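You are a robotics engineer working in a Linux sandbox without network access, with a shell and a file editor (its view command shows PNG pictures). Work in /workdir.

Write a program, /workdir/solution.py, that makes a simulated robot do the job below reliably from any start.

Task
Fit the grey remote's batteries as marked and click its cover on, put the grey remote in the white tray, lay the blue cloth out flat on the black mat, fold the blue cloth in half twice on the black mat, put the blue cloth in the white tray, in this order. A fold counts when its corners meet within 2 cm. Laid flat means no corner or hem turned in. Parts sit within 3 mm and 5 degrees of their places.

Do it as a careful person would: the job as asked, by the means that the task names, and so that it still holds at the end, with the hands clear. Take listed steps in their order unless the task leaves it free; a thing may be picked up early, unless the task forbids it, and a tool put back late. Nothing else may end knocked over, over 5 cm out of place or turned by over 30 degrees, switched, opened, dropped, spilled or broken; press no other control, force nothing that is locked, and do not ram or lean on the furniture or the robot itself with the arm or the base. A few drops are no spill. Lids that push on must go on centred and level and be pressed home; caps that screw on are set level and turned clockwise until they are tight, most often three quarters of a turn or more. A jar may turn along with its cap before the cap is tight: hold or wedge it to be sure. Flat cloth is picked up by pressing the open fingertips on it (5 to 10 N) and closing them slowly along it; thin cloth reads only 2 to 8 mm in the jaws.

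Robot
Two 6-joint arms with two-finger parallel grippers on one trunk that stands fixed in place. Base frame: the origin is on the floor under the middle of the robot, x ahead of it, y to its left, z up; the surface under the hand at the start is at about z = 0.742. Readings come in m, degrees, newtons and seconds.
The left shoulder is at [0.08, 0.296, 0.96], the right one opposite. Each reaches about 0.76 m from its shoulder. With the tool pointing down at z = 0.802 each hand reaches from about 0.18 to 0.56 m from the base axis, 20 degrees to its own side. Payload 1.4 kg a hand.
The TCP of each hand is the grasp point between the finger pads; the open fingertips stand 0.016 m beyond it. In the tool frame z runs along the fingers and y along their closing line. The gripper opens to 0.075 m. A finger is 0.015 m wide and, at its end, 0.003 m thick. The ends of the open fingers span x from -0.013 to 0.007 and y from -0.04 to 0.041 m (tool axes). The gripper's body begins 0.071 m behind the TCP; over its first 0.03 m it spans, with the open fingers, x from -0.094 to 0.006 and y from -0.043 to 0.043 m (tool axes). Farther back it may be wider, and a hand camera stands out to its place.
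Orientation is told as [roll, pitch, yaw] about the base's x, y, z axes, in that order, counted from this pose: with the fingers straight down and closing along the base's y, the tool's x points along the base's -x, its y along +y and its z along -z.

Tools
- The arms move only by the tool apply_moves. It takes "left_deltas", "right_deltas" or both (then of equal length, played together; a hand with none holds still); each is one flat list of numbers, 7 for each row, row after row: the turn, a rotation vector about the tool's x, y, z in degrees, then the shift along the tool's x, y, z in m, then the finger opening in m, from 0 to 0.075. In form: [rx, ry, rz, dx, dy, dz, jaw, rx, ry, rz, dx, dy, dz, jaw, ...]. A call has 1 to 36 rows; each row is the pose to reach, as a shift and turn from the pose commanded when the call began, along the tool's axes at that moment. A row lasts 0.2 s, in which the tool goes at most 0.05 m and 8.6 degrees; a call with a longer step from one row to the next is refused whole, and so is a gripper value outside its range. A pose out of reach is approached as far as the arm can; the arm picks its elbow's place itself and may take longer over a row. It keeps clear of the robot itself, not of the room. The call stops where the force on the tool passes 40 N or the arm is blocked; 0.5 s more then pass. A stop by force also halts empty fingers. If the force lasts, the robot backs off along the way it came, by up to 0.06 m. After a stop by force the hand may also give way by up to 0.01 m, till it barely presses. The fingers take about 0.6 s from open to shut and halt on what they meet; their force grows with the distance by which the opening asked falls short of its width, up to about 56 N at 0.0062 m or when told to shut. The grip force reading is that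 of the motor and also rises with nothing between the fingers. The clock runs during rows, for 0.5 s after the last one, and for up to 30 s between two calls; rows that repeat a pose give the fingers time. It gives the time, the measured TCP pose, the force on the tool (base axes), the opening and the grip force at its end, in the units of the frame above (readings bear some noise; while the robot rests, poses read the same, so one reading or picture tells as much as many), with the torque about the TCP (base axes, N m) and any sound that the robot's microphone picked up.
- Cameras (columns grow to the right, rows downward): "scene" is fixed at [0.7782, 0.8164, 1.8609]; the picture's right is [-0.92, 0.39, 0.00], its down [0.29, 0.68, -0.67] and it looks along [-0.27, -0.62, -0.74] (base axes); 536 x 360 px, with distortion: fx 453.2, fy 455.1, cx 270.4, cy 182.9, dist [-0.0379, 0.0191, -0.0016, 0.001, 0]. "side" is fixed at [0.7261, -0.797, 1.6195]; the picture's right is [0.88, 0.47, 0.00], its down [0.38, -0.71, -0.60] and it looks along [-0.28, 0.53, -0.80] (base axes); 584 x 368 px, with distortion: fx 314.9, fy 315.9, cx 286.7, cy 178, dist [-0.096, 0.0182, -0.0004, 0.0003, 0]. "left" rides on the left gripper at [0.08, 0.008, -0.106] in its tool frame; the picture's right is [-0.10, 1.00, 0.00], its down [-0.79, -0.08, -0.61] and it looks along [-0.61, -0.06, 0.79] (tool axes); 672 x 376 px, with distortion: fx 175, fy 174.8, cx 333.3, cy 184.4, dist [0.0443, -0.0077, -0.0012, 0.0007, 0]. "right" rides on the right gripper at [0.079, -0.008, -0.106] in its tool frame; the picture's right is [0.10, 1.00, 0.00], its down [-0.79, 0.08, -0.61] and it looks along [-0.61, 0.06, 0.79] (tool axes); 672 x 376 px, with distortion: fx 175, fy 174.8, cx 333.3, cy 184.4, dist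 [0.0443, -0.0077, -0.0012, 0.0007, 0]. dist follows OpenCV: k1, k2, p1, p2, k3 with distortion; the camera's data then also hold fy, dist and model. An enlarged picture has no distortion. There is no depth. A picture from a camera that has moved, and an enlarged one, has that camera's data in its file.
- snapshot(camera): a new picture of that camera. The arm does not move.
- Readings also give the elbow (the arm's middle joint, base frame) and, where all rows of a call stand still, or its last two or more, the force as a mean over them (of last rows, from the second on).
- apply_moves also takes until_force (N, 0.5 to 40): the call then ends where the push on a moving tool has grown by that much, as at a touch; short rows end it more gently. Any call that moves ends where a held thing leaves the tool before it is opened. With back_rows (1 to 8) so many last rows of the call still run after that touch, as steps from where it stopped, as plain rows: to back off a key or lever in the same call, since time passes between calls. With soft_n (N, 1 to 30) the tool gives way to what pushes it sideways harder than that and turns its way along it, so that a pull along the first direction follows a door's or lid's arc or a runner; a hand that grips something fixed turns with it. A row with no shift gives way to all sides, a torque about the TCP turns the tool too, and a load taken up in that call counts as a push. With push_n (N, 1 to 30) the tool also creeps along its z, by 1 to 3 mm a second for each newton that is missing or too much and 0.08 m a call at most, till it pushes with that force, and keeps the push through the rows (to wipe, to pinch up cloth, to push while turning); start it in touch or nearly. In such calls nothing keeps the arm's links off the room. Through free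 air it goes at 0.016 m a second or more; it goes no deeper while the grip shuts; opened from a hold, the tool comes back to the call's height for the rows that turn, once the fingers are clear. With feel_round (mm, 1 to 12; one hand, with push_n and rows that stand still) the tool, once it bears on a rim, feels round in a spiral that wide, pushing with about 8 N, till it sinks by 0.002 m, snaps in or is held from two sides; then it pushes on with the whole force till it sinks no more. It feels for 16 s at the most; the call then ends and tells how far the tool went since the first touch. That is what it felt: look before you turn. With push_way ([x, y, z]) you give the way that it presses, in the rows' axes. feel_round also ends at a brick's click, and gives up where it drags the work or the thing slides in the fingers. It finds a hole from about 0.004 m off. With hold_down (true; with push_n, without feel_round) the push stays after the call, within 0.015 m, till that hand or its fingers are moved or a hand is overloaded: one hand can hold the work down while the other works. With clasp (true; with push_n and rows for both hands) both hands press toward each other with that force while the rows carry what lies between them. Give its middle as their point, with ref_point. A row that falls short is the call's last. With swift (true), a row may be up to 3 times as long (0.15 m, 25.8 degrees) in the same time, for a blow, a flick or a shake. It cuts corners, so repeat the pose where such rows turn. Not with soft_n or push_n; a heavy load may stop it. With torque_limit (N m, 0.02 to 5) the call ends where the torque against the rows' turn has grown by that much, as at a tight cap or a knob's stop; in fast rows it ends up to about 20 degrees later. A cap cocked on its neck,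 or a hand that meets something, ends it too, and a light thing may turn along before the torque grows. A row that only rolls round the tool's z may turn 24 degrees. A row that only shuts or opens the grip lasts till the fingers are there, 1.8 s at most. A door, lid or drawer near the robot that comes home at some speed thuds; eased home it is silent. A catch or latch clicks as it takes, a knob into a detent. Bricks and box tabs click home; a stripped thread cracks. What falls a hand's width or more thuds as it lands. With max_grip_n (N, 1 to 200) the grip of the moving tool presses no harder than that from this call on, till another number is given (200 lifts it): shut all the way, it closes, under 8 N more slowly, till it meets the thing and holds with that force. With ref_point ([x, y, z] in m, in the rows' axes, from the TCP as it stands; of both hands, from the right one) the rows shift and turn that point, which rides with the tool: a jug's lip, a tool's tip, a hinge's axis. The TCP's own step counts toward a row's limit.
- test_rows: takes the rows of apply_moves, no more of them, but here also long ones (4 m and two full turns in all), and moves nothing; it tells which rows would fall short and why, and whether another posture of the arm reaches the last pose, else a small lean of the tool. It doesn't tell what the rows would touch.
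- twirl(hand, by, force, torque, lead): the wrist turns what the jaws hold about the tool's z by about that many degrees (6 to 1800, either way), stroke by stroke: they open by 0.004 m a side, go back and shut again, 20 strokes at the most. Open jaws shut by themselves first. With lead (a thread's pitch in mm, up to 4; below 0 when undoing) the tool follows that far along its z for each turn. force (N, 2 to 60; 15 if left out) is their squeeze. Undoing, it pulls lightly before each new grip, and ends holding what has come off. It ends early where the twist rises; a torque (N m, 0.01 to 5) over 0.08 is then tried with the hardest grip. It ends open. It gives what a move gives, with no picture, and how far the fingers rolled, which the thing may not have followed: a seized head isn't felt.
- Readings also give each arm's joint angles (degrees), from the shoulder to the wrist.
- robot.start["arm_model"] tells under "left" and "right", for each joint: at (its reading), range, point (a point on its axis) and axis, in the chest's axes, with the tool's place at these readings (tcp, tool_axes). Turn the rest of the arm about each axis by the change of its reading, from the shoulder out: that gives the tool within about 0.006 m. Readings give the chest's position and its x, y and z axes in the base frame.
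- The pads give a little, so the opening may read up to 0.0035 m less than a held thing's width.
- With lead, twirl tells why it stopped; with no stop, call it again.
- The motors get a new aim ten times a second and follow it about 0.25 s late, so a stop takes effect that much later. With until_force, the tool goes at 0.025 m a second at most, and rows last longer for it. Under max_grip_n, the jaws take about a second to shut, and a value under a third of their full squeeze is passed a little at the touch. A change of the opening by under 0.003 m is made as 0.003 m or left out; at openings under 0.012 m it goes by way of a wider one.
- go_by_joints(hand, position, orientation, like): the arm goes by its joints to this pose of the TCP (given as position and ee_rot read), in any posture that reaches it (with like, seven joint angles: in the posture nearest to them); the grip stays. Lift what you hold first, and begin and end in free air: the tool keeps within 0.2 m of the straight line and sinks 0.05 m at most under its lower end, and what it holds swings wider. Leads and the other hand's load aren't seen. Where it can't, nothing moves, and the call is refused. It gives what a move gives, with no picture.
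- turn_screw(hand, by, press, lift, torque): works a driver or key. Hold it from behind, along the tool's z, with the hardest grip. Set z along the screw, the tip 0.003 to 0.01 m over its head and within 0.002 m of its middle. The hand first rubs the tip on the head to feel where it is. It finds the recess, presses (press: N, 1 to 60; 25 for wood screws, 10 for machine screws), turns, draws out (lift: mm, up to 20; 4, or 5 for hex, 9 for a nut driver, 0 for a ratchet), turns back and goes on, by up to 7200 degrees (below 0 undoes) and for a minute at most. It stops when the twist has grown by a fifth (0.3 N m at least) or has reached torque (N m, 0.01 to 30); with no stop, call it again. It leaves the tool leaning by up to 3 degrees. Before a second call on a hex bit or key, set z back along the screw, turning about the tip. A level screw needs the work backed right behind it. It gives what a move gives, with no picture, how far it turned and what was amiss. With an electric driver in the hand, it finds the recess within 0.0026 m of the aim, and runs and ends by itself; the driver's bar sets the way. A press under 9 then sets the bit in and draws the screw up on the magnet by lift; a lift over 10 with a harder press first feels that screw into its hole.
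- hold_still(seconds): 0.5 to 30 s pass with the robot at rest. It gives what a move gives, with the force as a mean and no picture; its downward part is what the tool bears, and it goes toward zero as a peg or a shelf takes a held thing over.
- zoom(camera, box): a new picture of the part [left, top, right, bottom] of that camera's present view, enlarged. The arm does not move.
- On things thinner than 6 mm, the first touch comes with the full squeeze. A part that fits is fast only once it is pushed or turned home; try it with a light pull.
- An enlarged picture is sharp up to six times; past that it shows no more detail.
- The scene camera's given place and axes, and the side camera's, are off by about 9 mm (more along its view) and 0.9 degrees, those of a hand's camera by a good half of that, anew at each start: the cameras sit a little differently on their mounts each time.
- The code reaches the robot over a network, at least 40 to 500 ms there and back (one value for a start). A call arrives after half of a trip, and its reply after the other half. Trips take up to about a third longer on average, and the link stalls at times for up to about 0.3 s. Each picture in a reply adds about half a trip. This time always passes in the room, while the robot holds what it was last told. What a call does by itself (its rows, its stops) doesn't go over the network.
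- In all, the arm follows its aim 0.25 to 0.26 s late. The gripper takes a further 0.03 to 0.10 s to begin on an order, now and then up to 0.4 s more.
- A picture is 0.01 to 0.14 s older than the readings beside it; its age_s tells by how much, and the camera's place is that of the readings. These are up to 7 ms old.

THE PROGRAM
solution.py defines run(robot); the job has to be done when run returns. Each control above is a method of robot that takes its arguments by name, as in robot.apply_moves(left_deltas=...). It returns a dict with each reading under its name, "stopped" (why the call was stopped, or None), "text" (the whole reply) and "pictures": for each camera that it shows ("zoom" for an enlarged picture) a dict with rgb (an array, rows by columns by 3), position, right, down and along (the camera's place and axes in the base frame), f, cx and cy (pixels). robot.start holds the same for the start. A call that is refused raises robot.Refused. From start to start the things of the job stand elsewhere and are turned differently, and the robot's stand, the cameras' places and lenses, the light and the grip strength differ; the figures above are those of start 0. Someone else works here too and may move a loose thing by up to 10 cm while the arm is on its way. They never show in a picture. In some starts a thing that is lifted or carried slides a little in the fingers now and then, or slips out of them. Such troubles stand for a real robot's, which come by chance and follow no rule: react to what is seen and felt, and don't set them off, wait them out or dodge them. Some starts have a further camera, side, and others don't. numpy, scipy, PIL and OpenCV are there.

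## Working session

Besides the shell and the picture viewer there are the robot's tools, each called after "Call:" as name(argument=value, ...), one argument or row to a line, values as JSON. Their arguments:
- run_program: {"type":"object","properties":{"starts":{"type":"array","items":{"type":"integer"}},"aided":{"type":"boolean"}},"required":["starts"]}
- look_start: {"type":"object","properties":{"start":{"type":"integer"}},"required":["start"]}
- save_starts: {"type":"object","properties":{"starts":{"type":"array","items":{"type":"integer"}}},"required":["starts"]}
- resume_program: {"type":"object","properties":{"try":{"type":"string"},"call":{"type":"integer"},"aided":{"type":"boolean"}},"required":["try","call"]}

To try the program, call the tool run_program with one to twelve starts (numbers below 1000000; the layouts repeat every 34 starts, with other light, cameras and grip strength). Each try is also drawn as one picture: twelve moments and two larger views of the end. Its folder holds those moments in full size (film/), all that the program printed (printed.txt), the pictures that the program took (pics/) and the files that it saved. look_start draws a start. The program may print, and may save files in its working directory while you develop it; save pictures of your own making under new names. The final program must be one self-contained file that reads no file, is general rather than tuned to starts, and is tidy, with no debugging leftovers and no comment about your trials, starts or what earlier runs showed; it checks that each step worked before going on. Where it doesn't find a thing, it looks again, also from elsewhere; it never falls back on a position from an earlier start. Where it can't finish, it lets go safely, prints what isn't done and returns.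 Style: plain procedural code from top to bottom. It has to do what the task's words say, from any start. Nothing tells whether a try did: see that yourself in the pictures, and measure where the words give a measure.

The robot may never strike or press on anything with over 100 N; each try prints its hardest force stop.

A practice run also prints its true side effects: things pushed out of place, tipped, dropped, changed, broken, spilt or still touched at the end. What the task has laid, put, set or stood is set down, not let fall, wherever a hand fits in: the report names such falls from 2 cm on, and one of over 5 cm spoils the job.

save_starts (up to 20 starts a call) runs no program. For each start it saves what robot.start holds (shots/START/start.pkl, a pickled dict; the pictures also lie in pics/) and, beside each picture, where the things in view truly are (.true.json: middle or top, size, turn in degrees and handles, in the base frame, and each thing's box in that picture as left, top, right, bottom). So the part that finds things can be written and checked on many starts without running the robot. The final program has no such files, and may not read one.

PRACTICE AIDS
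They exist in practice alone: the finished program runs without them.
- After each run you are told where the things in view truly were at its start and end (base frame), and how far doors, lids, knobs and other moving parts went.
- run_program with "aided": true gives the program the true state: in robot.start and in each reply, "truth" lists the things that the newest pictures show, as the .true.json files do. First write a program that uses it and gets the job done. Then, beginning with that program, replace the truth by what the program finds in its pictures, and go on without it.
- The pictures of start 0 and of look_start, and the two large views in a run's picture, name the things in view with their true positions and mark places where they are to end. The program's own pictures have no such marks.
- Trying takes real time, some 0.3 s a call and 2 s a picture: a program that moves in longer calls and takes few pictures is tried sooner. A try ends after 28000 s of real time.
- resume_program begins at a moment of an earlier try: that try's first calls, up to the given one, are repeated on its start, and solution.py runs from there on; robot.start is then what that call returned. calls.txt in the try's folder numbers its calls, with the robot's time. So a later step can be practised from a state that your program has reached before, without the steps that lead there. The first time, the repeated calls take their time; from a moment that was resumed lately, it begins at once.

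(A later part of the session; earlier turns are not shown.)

View /workdir/view/a.png

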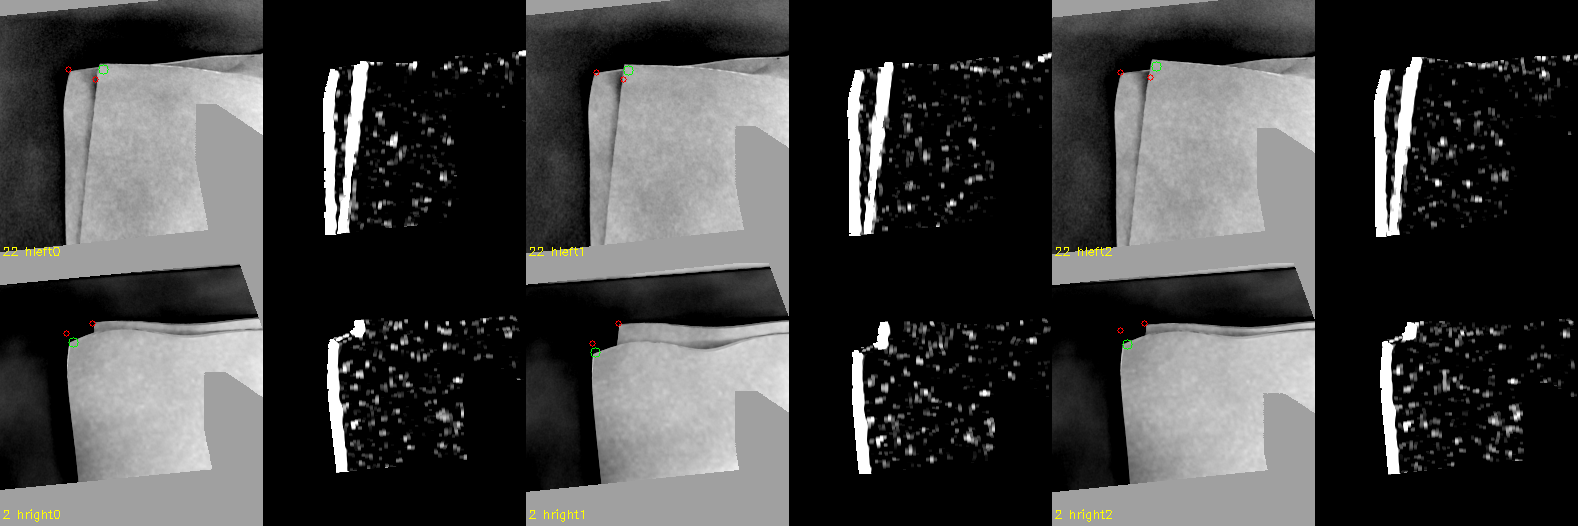

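```bash
cd /workdir; ls; wc -l src/*.py
```

```text
__pycache__
dev
pics
runs
shots
solution.py
src
start0
view
   249 src/10_arm.py
   251 src/20_motion.py
   307 src/30_camera.py
   236 src/40_parts.py
   611 src/50_remote.py
   170 src/60_see.py
   254 src/70_hold.py
   193 src/75_spread.py
   137 src/80_cloth.py
    58 src/90_run.py
  2466 total
```

```bash
cd /workdir; cat src/10_arm.py src/20_motion.py
```

```text
"""Fit the remote's batteries and cover, then spread, fold and stow the cloth.

Poses are 4 x 4 matrices in the base frame, lengths are metres and angles degrees.
"""
from itertools import islice, permutations, product, takewhile
from types import SimpleNamespace

import cv2
import numpy as np
from scipy.ndimage import map_coordinates
from scipy.optimize import least_squares
from scipy.spatial.transform import Rotation

HANDS = ("left", "right")
SIDE = {"left": 1, "right": -1}
OTHER = {"left": "right", "right": "left"}
X, Y, Z = np.eye(3)

MAT_Z = 0.742
TABLE_Z = 0.740
MAT_SIZE = 0.42
TIP = 0.016  # the fingertips stand this far beyond the TCP
OPEN = 0.075

S = SimpleNamespace()  # what is known about the robot and the room during one run


class Failed(Exception):
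    """A step cannot be done as planned."""


MISHAPS = Failed, ValueError, IndexError, cv2.error  # a picture that shows nothing of use also upsets the sums


# ---------------------------------------------------------------- geometry

def unit(v):
    return np.asarray(v, float) / (np.linalg.norm(v, axis=-1, keepdims=True) + 1e-12)


def wrap(angle, period=360):
    return (angle + period / 2) % period - period / 2


def heading(v):
    return np.degrees(np.arctan2(v[1], v[0]))


def way(angle):
    return np.array([np.cos(np.radians(angle)), np.sin(np.radians(angle)), 0.0])


def at_height(point, z):
    return np.array([point[0], point[1], z])


def shift(*offset):
    pose = np.eye(4)
    pose[:3, 3] = np.ravel(offset)
    return pose


def turn(axis, angle):
    """Rotation about the x (0), y (1) or z (2) axis."""
    c, s = np.cos(np.radians(angle)), np.sin(np.radians(angle))
    i, j = (axis + 1) % 3, (axis + 2) % 3
    pose = np.eye(4)
    pose[i, i], pose[i, j], pose[j, i], pose[j, j] = c, -s, s, c
    return pose


def twist(vector):
    pose = np.eye(4)
    pose[:3, :3] = cv2.Rodrigues(np.radians(np.asarray(vector, float)))[0]
    return pose


def twist_of(pose):
    return Rotation.from_matrix(pose[:3, :3]).as_rotvec(degrees=True)


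def nudge(step):
    """Pose from three shifts in mm and a rotation vector in degrees."""
    return shift(np.asarray(step[:3]) / 1000) @ twist(step[3:6])


def inv(pose):
    return np.linalg.inv(pose)


def carry(pose, points):
    return np.asarray(points) @ pose[:3, :3].T + pose[:3, 3]


def place(pose):
    return pose[:3, 3].copy()


def yaw_of(pose):
    return heading(pose[:3, 0])


def moved_to(pose, point):
    return shift(point - place(pose)) @ pose


def between(a, b, part):
    turned = a @ twist(twist_of(inv(a) @ b) * part)
    return moved_to(turned, place(a) + (place(b) - place(a)) * part)


def tool(point, yaw=0.0, lean=0.0, towards=None):
    """Tool pose with the fingers down, their tips swung by `lean` in the direction `towards`."""
    axis = np.cross(way(yaw if towards is None else towards), Z)
    return shift(point) @ twist(axis * lean) @ turn(2, yaw) @ turn(1, 180)


def by_tips(pose):
    """The TCP pose that puts the fingertips where `pose` is."""
    return pose @ shift(0, 0, -TIP)


# ---------------------------------------------------------------- kinematics

SHOULDER = {hand: np.array([0.06, 0.3 * SIDE[hand], 0.96]) for hand in HANDS}
UPPER_ARM, FOREARM, WRIST, HAND = 0.264, (-0.06, 0.245), 0.074, np.array([0.044, 0, 0.1663])
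PLATFORM = np.array([[-0.1, -0.44, 0.805], [0.165, 0.44, 0.86]])  # the slab that carries the arms
JOINT_LOW = np.array([-148, -88, 27, -88, 2, -118.0])
JOINT_HIGH = np.array([173, 118, 175, 88, 178, 118.0])
LINK_MASS = (1.2, 0.9, 0.45, 0.4, 0.7)
FLEX = np.array([0, 0.04, 0, 0.33, 0.85, 0.15])  # degrees per N m of load
PLAY = np.array([0.14, 0.03, 0.02, 0.04, 0.07, 0.05])  # backlash between motor and link
STIFFNESS = np.array([80, 80, 80, 10, 10, 10.0])  # N m per radian
FRICTION = np.array([[-0.3, -0.75, -0.9, -0.6, -0.45, -0.5], [0.3, 0.22, 0.45, 0.6, 0.45, 0.5]])  # degrees of lag, down and up
LOAD_FRICTION = np.array([0, 0.11, 0, 0, 0, 0])  # and more per N m of load


def chain(hand, q):
    """Tool pose, and each joint's point and axis, at the joint angles q."""
    side = SIDE[hand]
    a = shift(SHOULDER[hand]) @ turn(2, -side * q[0])
    b = a @ shift(0.02, 0, 0) @ turn(1, q[1])
    c = b @ shift(0, 0, UPPER_ARM) @ turn(1, q[2])
    d = c @ shift(FOREARM[0], 0, FOREARM[1]) @ turn(1, q[3])
    e = d @ shift(0, 0, WRIST) @ turn(0, -side * q[4])
    pose = e @ turn(1, q[5]) @ turn(0, side * 90) @ shift(HAND)
    points = np.array([link[:3, 3] for link in (a, b, c, d, e, e)])
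    axes = np.array([-side * Z, b[:3, 1], b[:3, 1], b[:3, 1], -side * d[:3, 0], e[:3, 1]])
    return pose, points, axes


def forward(hand, q):
    return chain(hand, q)[0]


def inverse(hand, pose):
    """Joint angles for a tool pose, NaN where it is too far away."""
    side = SIDE[hand]
    wrist = carry(pose, -HAND) - SHOULDER[hand]
    azimuth = heading(wrist)
    local = turn(2, -azimuth) @ pose
    pitch = np.arctan2(local[0, 2], local[2, 2]) % (2 * np.pi)
    q5 = np.degrees(np.arccos(np.clip(-side * local[1, 2], -1, 1)))
    x = np.hypot(wrist[0], wrist[1]) - 0.02 - WRIST * np.sin(pitch)
    z = wrist[2] - WRIST * np.cos(pitch)
    lower = np.hypot(*FOREARM)
    cosine = (x * x + z * z - UPPER_ARM ** 2 - lower ** 2) / (2 * UPPER_ARM * lower)
    if abs(cosine) > 1:
        return np.full(6, np.nan)
    bend = np.arccos(cosine)
    q2 = np.degrees(np.arctan2(x, z) - np.arctan2(lower * np.sin(bend), UPPER_ARM + lower * cosine))
    q3 = np.degrees(bend + np.arctan2(-FOREARM[0], FOREARM[1]))
    pitch = np.degrees(pitch)
    rest = (turn(1, pitch) @ turn(0, -side * q5)).T @ local @ turn(0, -side * 90)
    return np.array([-side * azimuth, q2, q3, pitch - q2 - q3, q5, np.degrees(np.arctan2(rest[0, 2], rest[0, 0]))])


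def weight_torque(hand, q):
    pose, points, axes = chain(hand, q)
    centres = [(points[1] + points[2]) / 2, (points[2] + points[3]) / 2, (points[3] + points[4]) / 2,
               points[4] + 0.015 * pose[:3, 2], points[4] + pose[:3, :3] @ [0.005, 0, 0.07]]
    torque = np.zeros(6)
    for link, (centre, mass) in enumerate(zip(centres, LINK_MASS)):
        arm = centre - points[:link + 2]
        torque[:link + 2] += 9.81 * mass * (axes[:link + 2, 1] * arm[:, 0] - axes[:link + 2, 0] * arm[:, 1])
    return torque


def friction(hand, q, rising):
    """By how much each joint's command must lead it, while its angle is rising or falling."""
    more = LOAD_FRICTION * np.abs(weight_torque(hand, q))
    return np.where(rising, FRICTION[1] + more, FRICTION[0] - more)


def footing(hand, errors):
    """How the arm's mount is truly displaced. errors: 6 joint offsets, 6 of the mount, 6 of the camera."""
    return shift(SHOULDER[hand]) @ nudge(errors[6:12]) @ shift(-SHOULDER[hand])


def true_pose(hand, q, errors=None):
    errors = S.errors[hand] if errors is None else errors
    return footing(hand, errors) @ forward(hand, q + errors[:6] + FLEX * weight_torque(hand, q))


def joints_for(hand, pose):
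    """The joint readings at which the tool truly stands at `pose`."""
    errors = S.errors[hand]
    q = inverse(hand, inv(footing(hand, errors)) @ pose)
    return q - errors[:6] - FLEX * weight_torque(hand, q)


def room(hand, pose):
    """Degrees left to the nearest joint limit at a pose; negative if it is out of reach."""
    q = joints_for(hand, pose)
    return -99.0 if np.isnan(q).any() else float(min((q - JOINT_LOW).min(), (JOINT_HIGH - q).min()))


def box_corners(xs, ys, zs):
    return np.array([(x, y, z) for x in xs for y in ys for z in zs], float)


def balls(hand, q):
    """The hand and the links of an arm as balls: rows of centre and radius."""
    pose, points, _ = chain(hand, q)
    body = np.vstack([np.insert(box_corners((-0.078, -0.015), (-0.027, 0.027), (-0.081, -0.125)), 3, 0.021, 1),
                      np.insert(box_corners((-0.052, 0), (-0.024, 0.024), [-0.032]), 3, 0.014, 1),
                      [(0.09, 0, -0.125, 0.02), (0.05, 0, -0.135, 0.014), (-0.044, 0, -0.166, 0.045)]])
    joints = np.vstack([points[0] - 0.08 * Z, points[1:5]])
    links = np.vstack([np.linspace(a, b, count) for a, b, count in zip(joints, joints[1:], (3, 7, 7, 2))])
    return np.column_stack([carry(pose, body[:, :3]), body[:, 3]]), np.insert(links, 3, 0.04, 1)


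def apart(a, b):
    return (np.linalg.norm(a[:, None, :3] - b[:, :3], axis=2) - a[:, 3:] - b[:, 3]).min()


def clearance(hand, pose):
    """How far the hand at a pose stays from the robot's platform, its own arm's foot and the table."""
    q, gaps = joints_for(hand, pose), []
    for body, links in (balls(hand, q), balls(hand, q + S.errors[hand][:6])):
        platform = np.linalg.norm(body[:, :3] - np.clip(body[:, :3], *PLATFORM), axis=1) - body[:, 3]
        gaps += [platform.min(), apart(body, links[:10]), (body[:, 2] - body[:, 3]).min() - MAT_Z]
    return min(gaps)


def reachable(hand, pose, margin=4, clear=0.006):
    return bool(room(hand, pose) > margin and clearance(hand, pose) > clear)


# ---------------------------------------------------------------- motion

def read_pose(hand):
    pose = shift(S.reading[hand + "_position"])
    pose[:3, :3] = Rotation.from_euler("xyz", S.reading[hand + "_ee_rot"], degrees=True).as_matrix()
    return pose @ turn(1, 180)


def note_joints(hand, pose):
    """Keep the motor angles, and the link angles that trail them by the backlash."""
    q = inverse(hand, pose)
    S.motor[hand] = np.delete(S.reading[hand + "_joint angles"], 2) if np.isnan(q).any() or q[2] < 22 else q
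    S.link[hand] = np.clip(S.link.get(hand, S.motor[hand]), S.motor[hand] - PLAY, S.motor[hand] + PLAY)


def listen(reply):
    S.heard += [line for line in reply["text"].lower().splitlines() if line.startswith("heard")]
    return reply


def note(reply):
    S.reading = listen(reply)
    for hand in HANDS:
        note_joints(hand, read_pose(hand))
    return reply


def now(hand):
    return true_pose(hand, S.link[hand])


def aim(hand):
    return true_pose(hand, S.goal[hand])


def gap(hand):
    return S.reading[hand + "_finger_gap"]


def rest(seconds):
    note(S.robot.hold_still(seconds=seconds))


def line(hand, poses, step=0.03):
    """Joint angles along straight lines from the present aim through the poses."""
    path, start = [], aim(hand)
    for pose in poses:
        count = int(np.ceil(max(np.linalg.norm(place(pose) - place(start)) / step,
                                np.linalg.norm(twist_of(inv(start) @ pose)) / 7, 1e-6)))
        path += [between(start, pose, k / count) for k in range(1, count + 1)]
        start = pose
    return track(hand, path)


def track(hand, poses):
    if min(room(hand, pose) for pose in poses) < 1:
        raise Failed(f"the {hand} hand cannot reach {np.round(place(poses[-1]), 3)}")
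    return [joints_for(hand, pose) for pose in poses]


def with_friction(hand, path):
    """Commands that lead each joint by its friction, on the side to which it is going."""
    commands, last = [], S.link[hand]
    lead = np.clip(S.command[hand] - last, friction(hand, last, False), friction(hand, last, True))
    for q in path:
        going = np.abs(q - last) > 0.06
        lead = np.where(going, friction(hand, q, q > last), lead)
        last = np.where(going, q, last)
        commands.append(np.clip(last + lead, JOINT_LOW, JOINT_HIGH - 0.5))
    return commands


def rows_needed(hand, start, end):
    """Into how many rows an even change of the joint angles must be cut."""
    for count in range(1, 200):
        poses = [forward(hand, q) for q in np.linspace(start, end, count + 1)]
        steps = (inv(a) @ b for a, b in zip(poses, poses[1:]))
        if all(np.linalg.norm(place(step)) < 0.047 and np.linalg.norm(twist_of(step)) < 8.3 for step in steps):
            return count
    raise Failed("a pose is out of reach")


def play(commands, jaws=None, **options):
    """Send rows of joint commands, for one hand or both; False if the call was stopped."""
    if any(np.isnan(rows).any() for rows in commands.values()):
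        raise Failed("a pose is out of reach")
    count = max(len(rows) for rows in commands.values())
    rows = {hand: [] for hand in commands}
    last = {hand: S.command[hand] for hand in commands}
    for k in range(count):
        goal = {hand: path[min(k, len(path) - 1)] for hand, path in commands.items()}
        parts = max(rows_needed(hand, last[hand], goal[hand]) for hand in commands)
        for hand in commands:
            jaw = (jaws or {}).get(hand, S.jaw[hand])
            jaw = jaw[min(k, len(jaw) - 1)] if np.ndim(jaw) else jaw
            rows[hand] += [(last[hand] + (goal[hand] - last[hand]) * n / parts, jaw) for n in range(1, parts + 1)]
        last = goal
    for first in range(0, len(rows[hand]), 36):
        deltas = {}
        for hand in commands:
            back = inv(forward(hand, S.command[hand]))
            steps = [(back @ forward(hand, q), jaw) for q, jaw in rows[hand][first:first + 36]]
            deltas[hand + "_deltas"] = [float(v) for step, jaw in steps for v in (*twist_of(step), *place(step), jaw)]
        try:
            reply = note(S.robot.apply_moves(**deltas, **options))
        except S.robot.Refused as refusal:
            raise Failed(f"a move was refused: {refusal}") from refusal
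        for hand in commands:
            S.command[hand], S.jaw[hand] = rows[hand][first:first + 36][-1]
        if reply["stopped"] or "short" in reply["text"]:
            for hand in HANDS if reply["stopped"] else commands:  # a stop drops what both arms were told
                S.command[hand], S.goal[hand] = S.motor[hand].copy(), S.link[hand].copy()
                S.unsure.add(hand)
            return False
    return True


def follow(paths, jaws=None, pause=0, **options):
    """Move along joint paths, then stand for `pause` rows."""
    commands = {hand: with_friction(hand, path) for hand, path in paths.items()}
    for hand, path in paths.items():
        S.goal[hand] = path[-1]
    return play({hand: rows + rows[-1:] * pause for hand, rows in commands.items()}, jaws, **options)


def go(hand, *poses, jaw=None, step=0.03, pause=0, **options):
    return follow({hand: line(hand, poses, step)}, None if jaw is None else {hand: jaw}, pause, **options)


def grip(hand, jaw, pause=0, **options):
    return play({hand: [S.command[hand]] * (1 + pause)}, {hand: jaw}, **options)


def bearing(hand, q, force):
    """The joint commands under which the soft arm, standing at q, presses its fingertips on with `force`."""
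    pose, points, axes = chain(hand, q)
    give = np.degrees(np.cross(axes, carry(pose, [0, 0, TIP]) - points) @ force / STIFFNESS)
    return q + give + friction(hand, q, give > 0) * np.minimum(np.abs(give), 1) * [1, 1, 1, 0, 0, 0]


def resync(hand):
    """After a stop the commanded pose is not known; in free air, set it anew."""
    if hand in S.unsure:
        pose = forward(hand, S.command[hand])
        angles = Rotation.from_matrix((pose @ turn(1, 180))[:3, :3]).as_euler("xyz", degrees=True)
        try:
            note(S.robot.go_by_joints(hand=hand, position=place(pose).tolist(), orientation=angles.tolist()))
            S.unsure.discard(hand)
        except S.robot.Refused:
            pass


def swing(hand, *poses, step=0.04):
    """Joint angles from the present aim through the poses, evenly in every joint."""
    path = [S.goal[hand]]
    for end in track(hand, poses):
        far = np.linalg.norm(place(forward(hand, end)) - place(forward(hand, path[-1])))
        path += list(np.linspace(path[-1], end, int(max(far / step, np.abs(end - path[-1]).max() / 7.5)) + 2)[1:])
    return path[1:]


def together(paths):
    """Joint paths drawn out to the same length."""
    count = max(len(path) for path in paths.values())
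    parts = np.arange(1, count + 1) / count
    return {hand: list(np.column_stack([np.interp(parts * len(path), range(len(path) + 1), angles) for angles in np.transpose([S.goal[hand], *path])]))
            for hand, path in paths.items()}


def travel(hand, pose, jaw=None, pause=0):
    """Swing to a pose through free air."""
    resync(hand)
    if not follow({hand: swing(hand, pose)}, None if jaw is None else {hand: jaw}, pause):
        raise Failed(f"the {hand} arm was stopped on its way")


def glide(hand, pose, jaw=None, pause=0, step=0.04):
    """Like travel, but with the tool on a straight line, bent outward where the robot itself is in the way."""
    resync(hand)
    path, start = swing(hand, pose, step=step), place(aim(hand))
    for k, q in enumerate(path[:-1]):
        station = moved_to(true_pose(hand, q), start + (place(pose) - start) * (k + 1) / len(path))
        options_here = (shift(out, 0, out / 3) @ station for out in np.arange(0, 0.09, 0.015))
        path[k] = next((joints_for(hand, option) for option in options_here if reachable(hand, option, 1)), q)
    if not follow({hand: path}, None if jaw is None else {hand: jaw}, pause):
        raise Failed(f"the {hand} hand was stopped on its way")


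def fingertips(hand):
    return carry(aim(hand), [0, 0, TIP])


def rise(hand, height, jaw=None):
    """Lift the fingertips to at least this height, giving way toward the shoulder at the end of the reach."""
    start = aim(hand)
    up = max(height - fingertips(hand)[2], 0)
    inward = unit(at_height(SHOULDER[hand] - place(start), 0))
    for back in np.arange(0, 0.12, 0.01):
        pose = shift(up * Z + back * inward) @ start
        if room(hand, pose) > 1.5:
            return go(hand, pose, jaw=jaw, step=0.025) if up else True
    return False


def press(hand, force):
    """Push down with this force where the fingertips now stand; 0 eases the push off."""
    S.goal[hand] = S.link[hand].copy()
    start, end = S.command[hand], bearing(hand, S.link[hand], -force * Z)
    return play({hand: [start + (end - start) * part for part in (0.25, 0.5, 0.75, 1, 1)]})


def settle(hand, pose, within=0.001, tries=6, height=0.0028):
    """Edge the tool to a nearby pose. The heavy joints move in jerks, so the wrist takes out the last millimetres."""
    for _ in range(tries):
        q, off = S.link[hand], place(pose) - place(now(hand))
        turned = twist_of(pose @ inv(now(hand)))
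        if np.hypot(*off[:2]) < within and abs(off[2]) < height and np.linalg.norm(turned) < 1.5:
            return True
        if np.hypot(*off[:2]) > 0.004 or abs(off[2]) > height or np.linalg.norm(turned[:2]) > 1.5:
            step = track(hand, [pose])[0] - q
            step[np.abs(step) < [0.1, 0.25, 0.25, 0.15, 0.15, 0.3]] = 0
        else:
            tcp, points, axes = chain(hand, q)
            effect = np.column_stack([np.cross(axes, place(tcp) - points)[:, :2], axes[:, 2] * 0.03])[3:]
            step = np.r_[0, 0, 0, np.degrees(np.linalg.solve(effect.T, [*off[:2], np.radians(turned[2]) * 0.03]))]
            step[np.abs(step) < [0, 0, 0, 0.08, 0.08, 0.3]] = 0
        sign, lag = np.sign(step), S.command[hand] - q
        lead = sign * np.maximum(sign * lag, 0.7 * np.abs(friction(hand, q, step > 0)))
        S.goal[hand] = q + step
        if not play({hand: [np.where(sign, q + 0.9 * step + lead, S.command[hand])] * 2}):
            return False
    return False


def begin(robot):
    S.__dict__.clear()
    S.robot, S.heard, S.unsure = robot, [], set(HANDS)
    S.motor, S.link, S.lens, S.mount, S.fixed, S.tint = {}, {}, {}, {}, {}, {}
    S.errors = {hand: ERROR_MEAN.copy() for hand in HANDS}
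    note(robot.start)
    S.jaw = {hand: min(gap(hand), OPEN) for hand in HANDS}
    S.goal = {hand: S.link[hand].copy() for hand in HANDS}
    S.command = {hand: S.motor[hand].copy() for hand in HANDS}
    for name, picture in robot.start["pictures"].items():
        S.lens[name], S.tint[name] = lens_of(picture), np.ones(3, np.float32)
        if name in HANDS:
            S.mount[name] = inv(read_pose(name)) @ given_pose(picture)
        else:
            S.fixed[name] = given_pose(picture)
```

```bash
cd /workdir; cat src/60_see.py
```

```text
# ---------------------------------------------------------------- seeing the cloth

CLOTH = 0.31  # the length of its sides
BLUE = 0.075  # from this share of blue on, a pixel shows the cloth


def square(middle, half):
    return at_height(middle, MAT_Z) + box_corners((-half, half), (-half, half), [0])


def blue_maps(views, grid):
    return np.array([sample(shades(view, 0.6).blue, project(view, grid)) for view in views])


def footprint(views):
    """The largest patch of the table that every camera which sees it shows as blue; None if there is none."""
    grid = np.dstack([TABLE, np.full(TABLE.shape[:2], MAT_Z + 0.002)])
    maps = blue_maps(views, grid)
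    blue = ~(maps < BLUE).any(0) & (maps > BLUE).any(0) & S.table
    count, labels, stats, _ = cv2.connectedComponentsWithStats(blue.astype(np.uint8))
    if count < 2 or stats[1:, 4].max() * CELL ** 2 < 0.04 * CLOTH ** 2:
        return None
    mask = labels == 1 + stats[1:, 4].argmax()
    contour = max(cv2.findContours(mask.astype(np.uint8), cv2.RETR_EXTERNAL, cv2.CHAIN_APPROX_NONE)[0], key=len)[::-1, 0]
    rim = grid[contour[:, 1], contour[:, 0]]
    rim = (np.roll(rim, 1, 0) + 2 * rim + np.roll(rim, -1, 0)) / 4
    length = np.r_[0, np.cumsum(np.linalg.norm(np.roll(rim, -1, 0) - rim, axis=1))]
    rim = np.column_stack([np.interp(np.arange(0, length[-1], CELL), length[:-1], rim[:, k], period=length[-1]) for k in range(3)])
    depth = cv2.distanceTransform(mask.astype(np.uint8), cv2.DIST_L2, 3)
    return SimpleNamespace(points=grid[mask], core=grid[depth > 0.6 * depth.max()], middle=grid[mask].mean(0), rim=rim,
                           corners=corners_of(rim), area=mask.sum() * CELL ** 2 / CLOTH ** 2)


def corners_of(rim):
    """The places where an outline juts out, counter-clockwise: their tip, inward way, angle and bluntness."""
    ahead, behind = unit(np.roll(rim, -10, 0) - rim), unit(np.roll(rim, 10, 0) - rim)
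    bend = 180 - np.degrees(np.arctan2(np.cross(ahead, behind)[:, 2], (ahead * behind).sum(1))) % 360
    bend += np.linspace(0, 1e-6, len(bend))
    corners = []
    for k in np.flatnonzero(bend > 25):
        if bend[k] == np.take(bend, range(k - 10, k + 11), mode="wrap").max():
            near, far = (np.take(rim, [k + n, k - n], 0, mode="wrap") for n in (4, 18))
            sides = unit(far - near)
            along = np.linalg.lstsq(np.column_stack([sides[0], -sides[1]]), near[1] - near[0], rcond=None)[0]
            corners.append(SimpleNamespace(tip=rim[k], inward=unit((far - rim[k]).sum(0)), blunt=np.linalg.norm(near[0] + along[0] * sides[0] - rim[k]),
                                           angle=np.degrees(np.arccos(np.clip(sides[0] @ sides[1], -1, 1)))))
    return corners


def stand_back():
    """Lift both hands to where their cameras overlook the mat."""
    paths, apart_way = {}, unit(at_height(place(aim("left")) - place(aim("right")), 0))
    for hand in HANDS:
        resync(hand)
        clear = reaching(hand, shift(0.03 * SIDE[hand] * apart_way + max(0.86 - fingertips(hand)[2], 0) * Z) @ aim(hand))
        point = at_height(place(S.mat) + [-0.17, 0.21 * SIDE[hand], 0], 1.03)
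        point = np.clip(point, [0.28, -0.38, 0], [0.34, 0.3, 2])
        overlook = leaning(hand, point, 0.7 * heading(place(S.mat) - point), 12 * unit(at_height(place(S.mat) - point, 0)))
        paths[hand] = swing(hand, *[clear] * reachable(hand, clear, 1), overlook)
    if not follow(paths, {hand: OPEN for hand in HANDS}, pause=2):
        raise Failed("an arm was stopped on its way")


def survey():
    """The cloth's footprint, if it lies on the mat or close to it."""
    stand_back()
    views = [look_closely(name, square(place(S.mat), 0.25)) for name in S.lens]
    cloth = footprint(views)
    draw_survey(cloth, views)
    return cloth if cloth and np.abs(carry(inv(S.mat), cloth.middle)[:2]).max() < 0.2 else None


def find_heap():
    """Find the cloth anywhere on the table, looking from more and more places."""
    for hand in HANDS:
        for pose in [None] + vantage_poses(hand):
            if pose is not None:
                park(OTHER[hand])
                travel(hand, pose, pause=2)
            views = [look(name) for name in S.lens]
            cloth = footprint(views)
            draw_survey(cloth, views)
            if cloth and cloth.area > 0.1:
                return cloth
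    raise Failed("the blue cloth was not found")


def blue_near(hand, guess, reach):
    """The points within reach of `guess` where the hand's camera shows the cloth."""
    steps = np.arange(-reach, reach, 0.001)
    grid = at_height(guess, MAT_Z + 0.002) + box_corners(steps, steps, [0])
    grid = grid[np.linalg.norm((grid - guess)[:, :2], axis=1) < reach]
    view = look_closely(hand, square(guess, reach)); LAST[:] = [view]
    return grid[blue_maps([view], grid)[0] > 0.11]


def tip_of(points, guess, inward):
    """The point near `guess` that juts out farthest against the way `inward`."""
    if len(points) < 50:
        raise Failed("the cloth is not where it was")
    return points[np.argsort(points @ inward + 0.1 * np.linalg.norm(points - guess, axis=1))[:5]].mean(0)


def four_corners(cloth):
    """The corners of the rectangle about the cloth, counter-clockwise from the near left one, and its own tips nearest to them."""
    box = np.insert(cv2.boxPoints(cv2.minAreaRect(cloth.rim[:, :2].astype(np.float32))), 2, cloth.middle[2], 1)
    angles = [(heading(point - cloth.middle) - 90) % 360 for point in box]
    box = box[np.argsort(angles)]
    return box, np.array([cloth.rim[np.linalg.norm(cloth.rim - point, axis=1).argmin()] for point in box])


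def is_rectangle(cloth, long, short, slack):
    """Whether the cloth lies on the mat as a rectangle with about these sides."""
    box, tips = four_corners(cloth)
    sides = np.linalg.norm(tips - np.roll(tips, 1, 0), axis=1)
    sides = np.roll(sides, int(sides[1] + sides[3] > sides[0] + sides[2]))
    fill = cloth.area * CLOTH ** 2 / cv2.contourArea(tips[:, :2].astype(np.float32))
    DBG('  rect', np.round(sides * 1000), 'fill %.2f' % fill, 'box', np.round(np.linalg.norm(box - tips, axis=1) * 1000))
    on_mat = np.abs(carry(inv(S.mat), cloth.rim)[:, :2]).max() < MAT_SIZE / 2
    return on_mat and np.abs(sides - [long, short] * 2).max() < slack and abs(fill - 1) < slack / short + 0.02


def flaws(cloth):
    """The corners that an outspread cloth's hems point to, how far it falls short of each, and how far the hems stray from straight."""
    box, hems, stray = four_corners(cloth)[0], [], []
    for start, end in zip(box, np.roll(box, -1, 0)):
        inward = np.cross(Z, unit(end - start))
        along, depth = (cloth.rim - start) @ (end - start) / np.linalg.norm(end - start) ** 2, (cloth.rim - start) @ inward
        hem = (np.abs(along - 0.5) < 0.38) & (depth < 0.1)
        slope, offset = np.polyfit(along[hem], depth[hem], 1)
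        hems.append((start + offset * inward, end - start + slope * inward))
        stray.append(np.abs(depth - offset - slope * along)[hem].max())
    corners = np.array([a + u * np.linalg.lstsq(np.column_stack([u, -v]), b - a, rcond=None)[0][0]
                        for (a, u), (b, v) in zip(np.roll(hems, 1, 0), hems)])
    short = [((corner - cloth.rim) @ unit(corner - corners.mean(0))).min() for corner in corners]
    return corners, np.array(short), max(stray)


def is_folded(cloth, times):
    """Whether the cloth lies on the mat, flat or folded in half once or twice. The longer it takes, the more curl may pass as flat."""
    if cloth is None or abs(cloth.area * 2 ** times - 1) > (0.25 if times else 0.1):
        return False
    if times:
        return is_rectangle(cloth, CLOTH / times, CLOTH / 2, 0.03)
    _, short, stray = flaws(cloth); DBG('  flaws', np.round(short * 1000), round(stray * 1000), 'slack', round(S.slack * 1000))
    return is_rectangle(cloth, CLOTH, CLOTH, 0.04) and max(*short, stray, (1.02 - cloth.area) / 4) < S.slack


def top_tip(view, corner, ways):
    """The tip of the uppermost layer about a corner: the innermost point from which fine lines run along both `ways`."""
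    cell, length = 0.0004, 55
    steps = np.arange(-0.03, 0.075, cell)
    grid = at_height(corner, MAT_Z + 0.005) + steps[:, None, None] * ways[0] + steps[:, None] * ways[1]
    pixels = project(view, grid)
    light = np.log(sample(shades_of(view).light, pixels))
    on_cloth = cv2.dilate((sample(shades_of(view).blue, pixels) > 0.11).astype(np.uint8), np.ones((5, 5)))
    arms = []
    for image, where in ((light, on_cloth), (light.T, on_cloth.T)):
        slope = np.nan_to_num(np.gradient(cv2.GaussianBlur(image, (0, 0), sigmaX=2.5, sigmaY=0.8), axis=0))
        fine = np.abs(slope - cv2.GaussianBlur(slope, (0, 0), sigmaX=0.1, sigmaY=3))
        noise = np.median(fine[where > 0])
        lines = cv2.dilate(np.clip(fine / noise / 4 - 0.6, 0, 1) * where, np.ones((3, 1)))
        kernels = [cv2.line(np.zeros((2 * length + 1,) * 2, np.float32), (length, length), (2 * length, length + k), 1 / length) for k in range(-18, 19, 2)]
        arms.append(np.max([cv2.filter2D(lines, -1, kernel, borderType=cv2.BORDER_CONSTANT) for kernel in kernels], axis=0))
    score = np.minimum(arms[0], arms[1].T)
    peaks = (score == cv2.dilate(score, np.ones((15, 15)))) & (score > 0.6)
    best = np.unravel_index(np.argmax(np.where(peaks, score + 12 * (steps[:, None] + steps), -9)), score.shape); LAST[:] = [light, lines.T, score, best]
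    return grid[best] if peaks.any() else None
```

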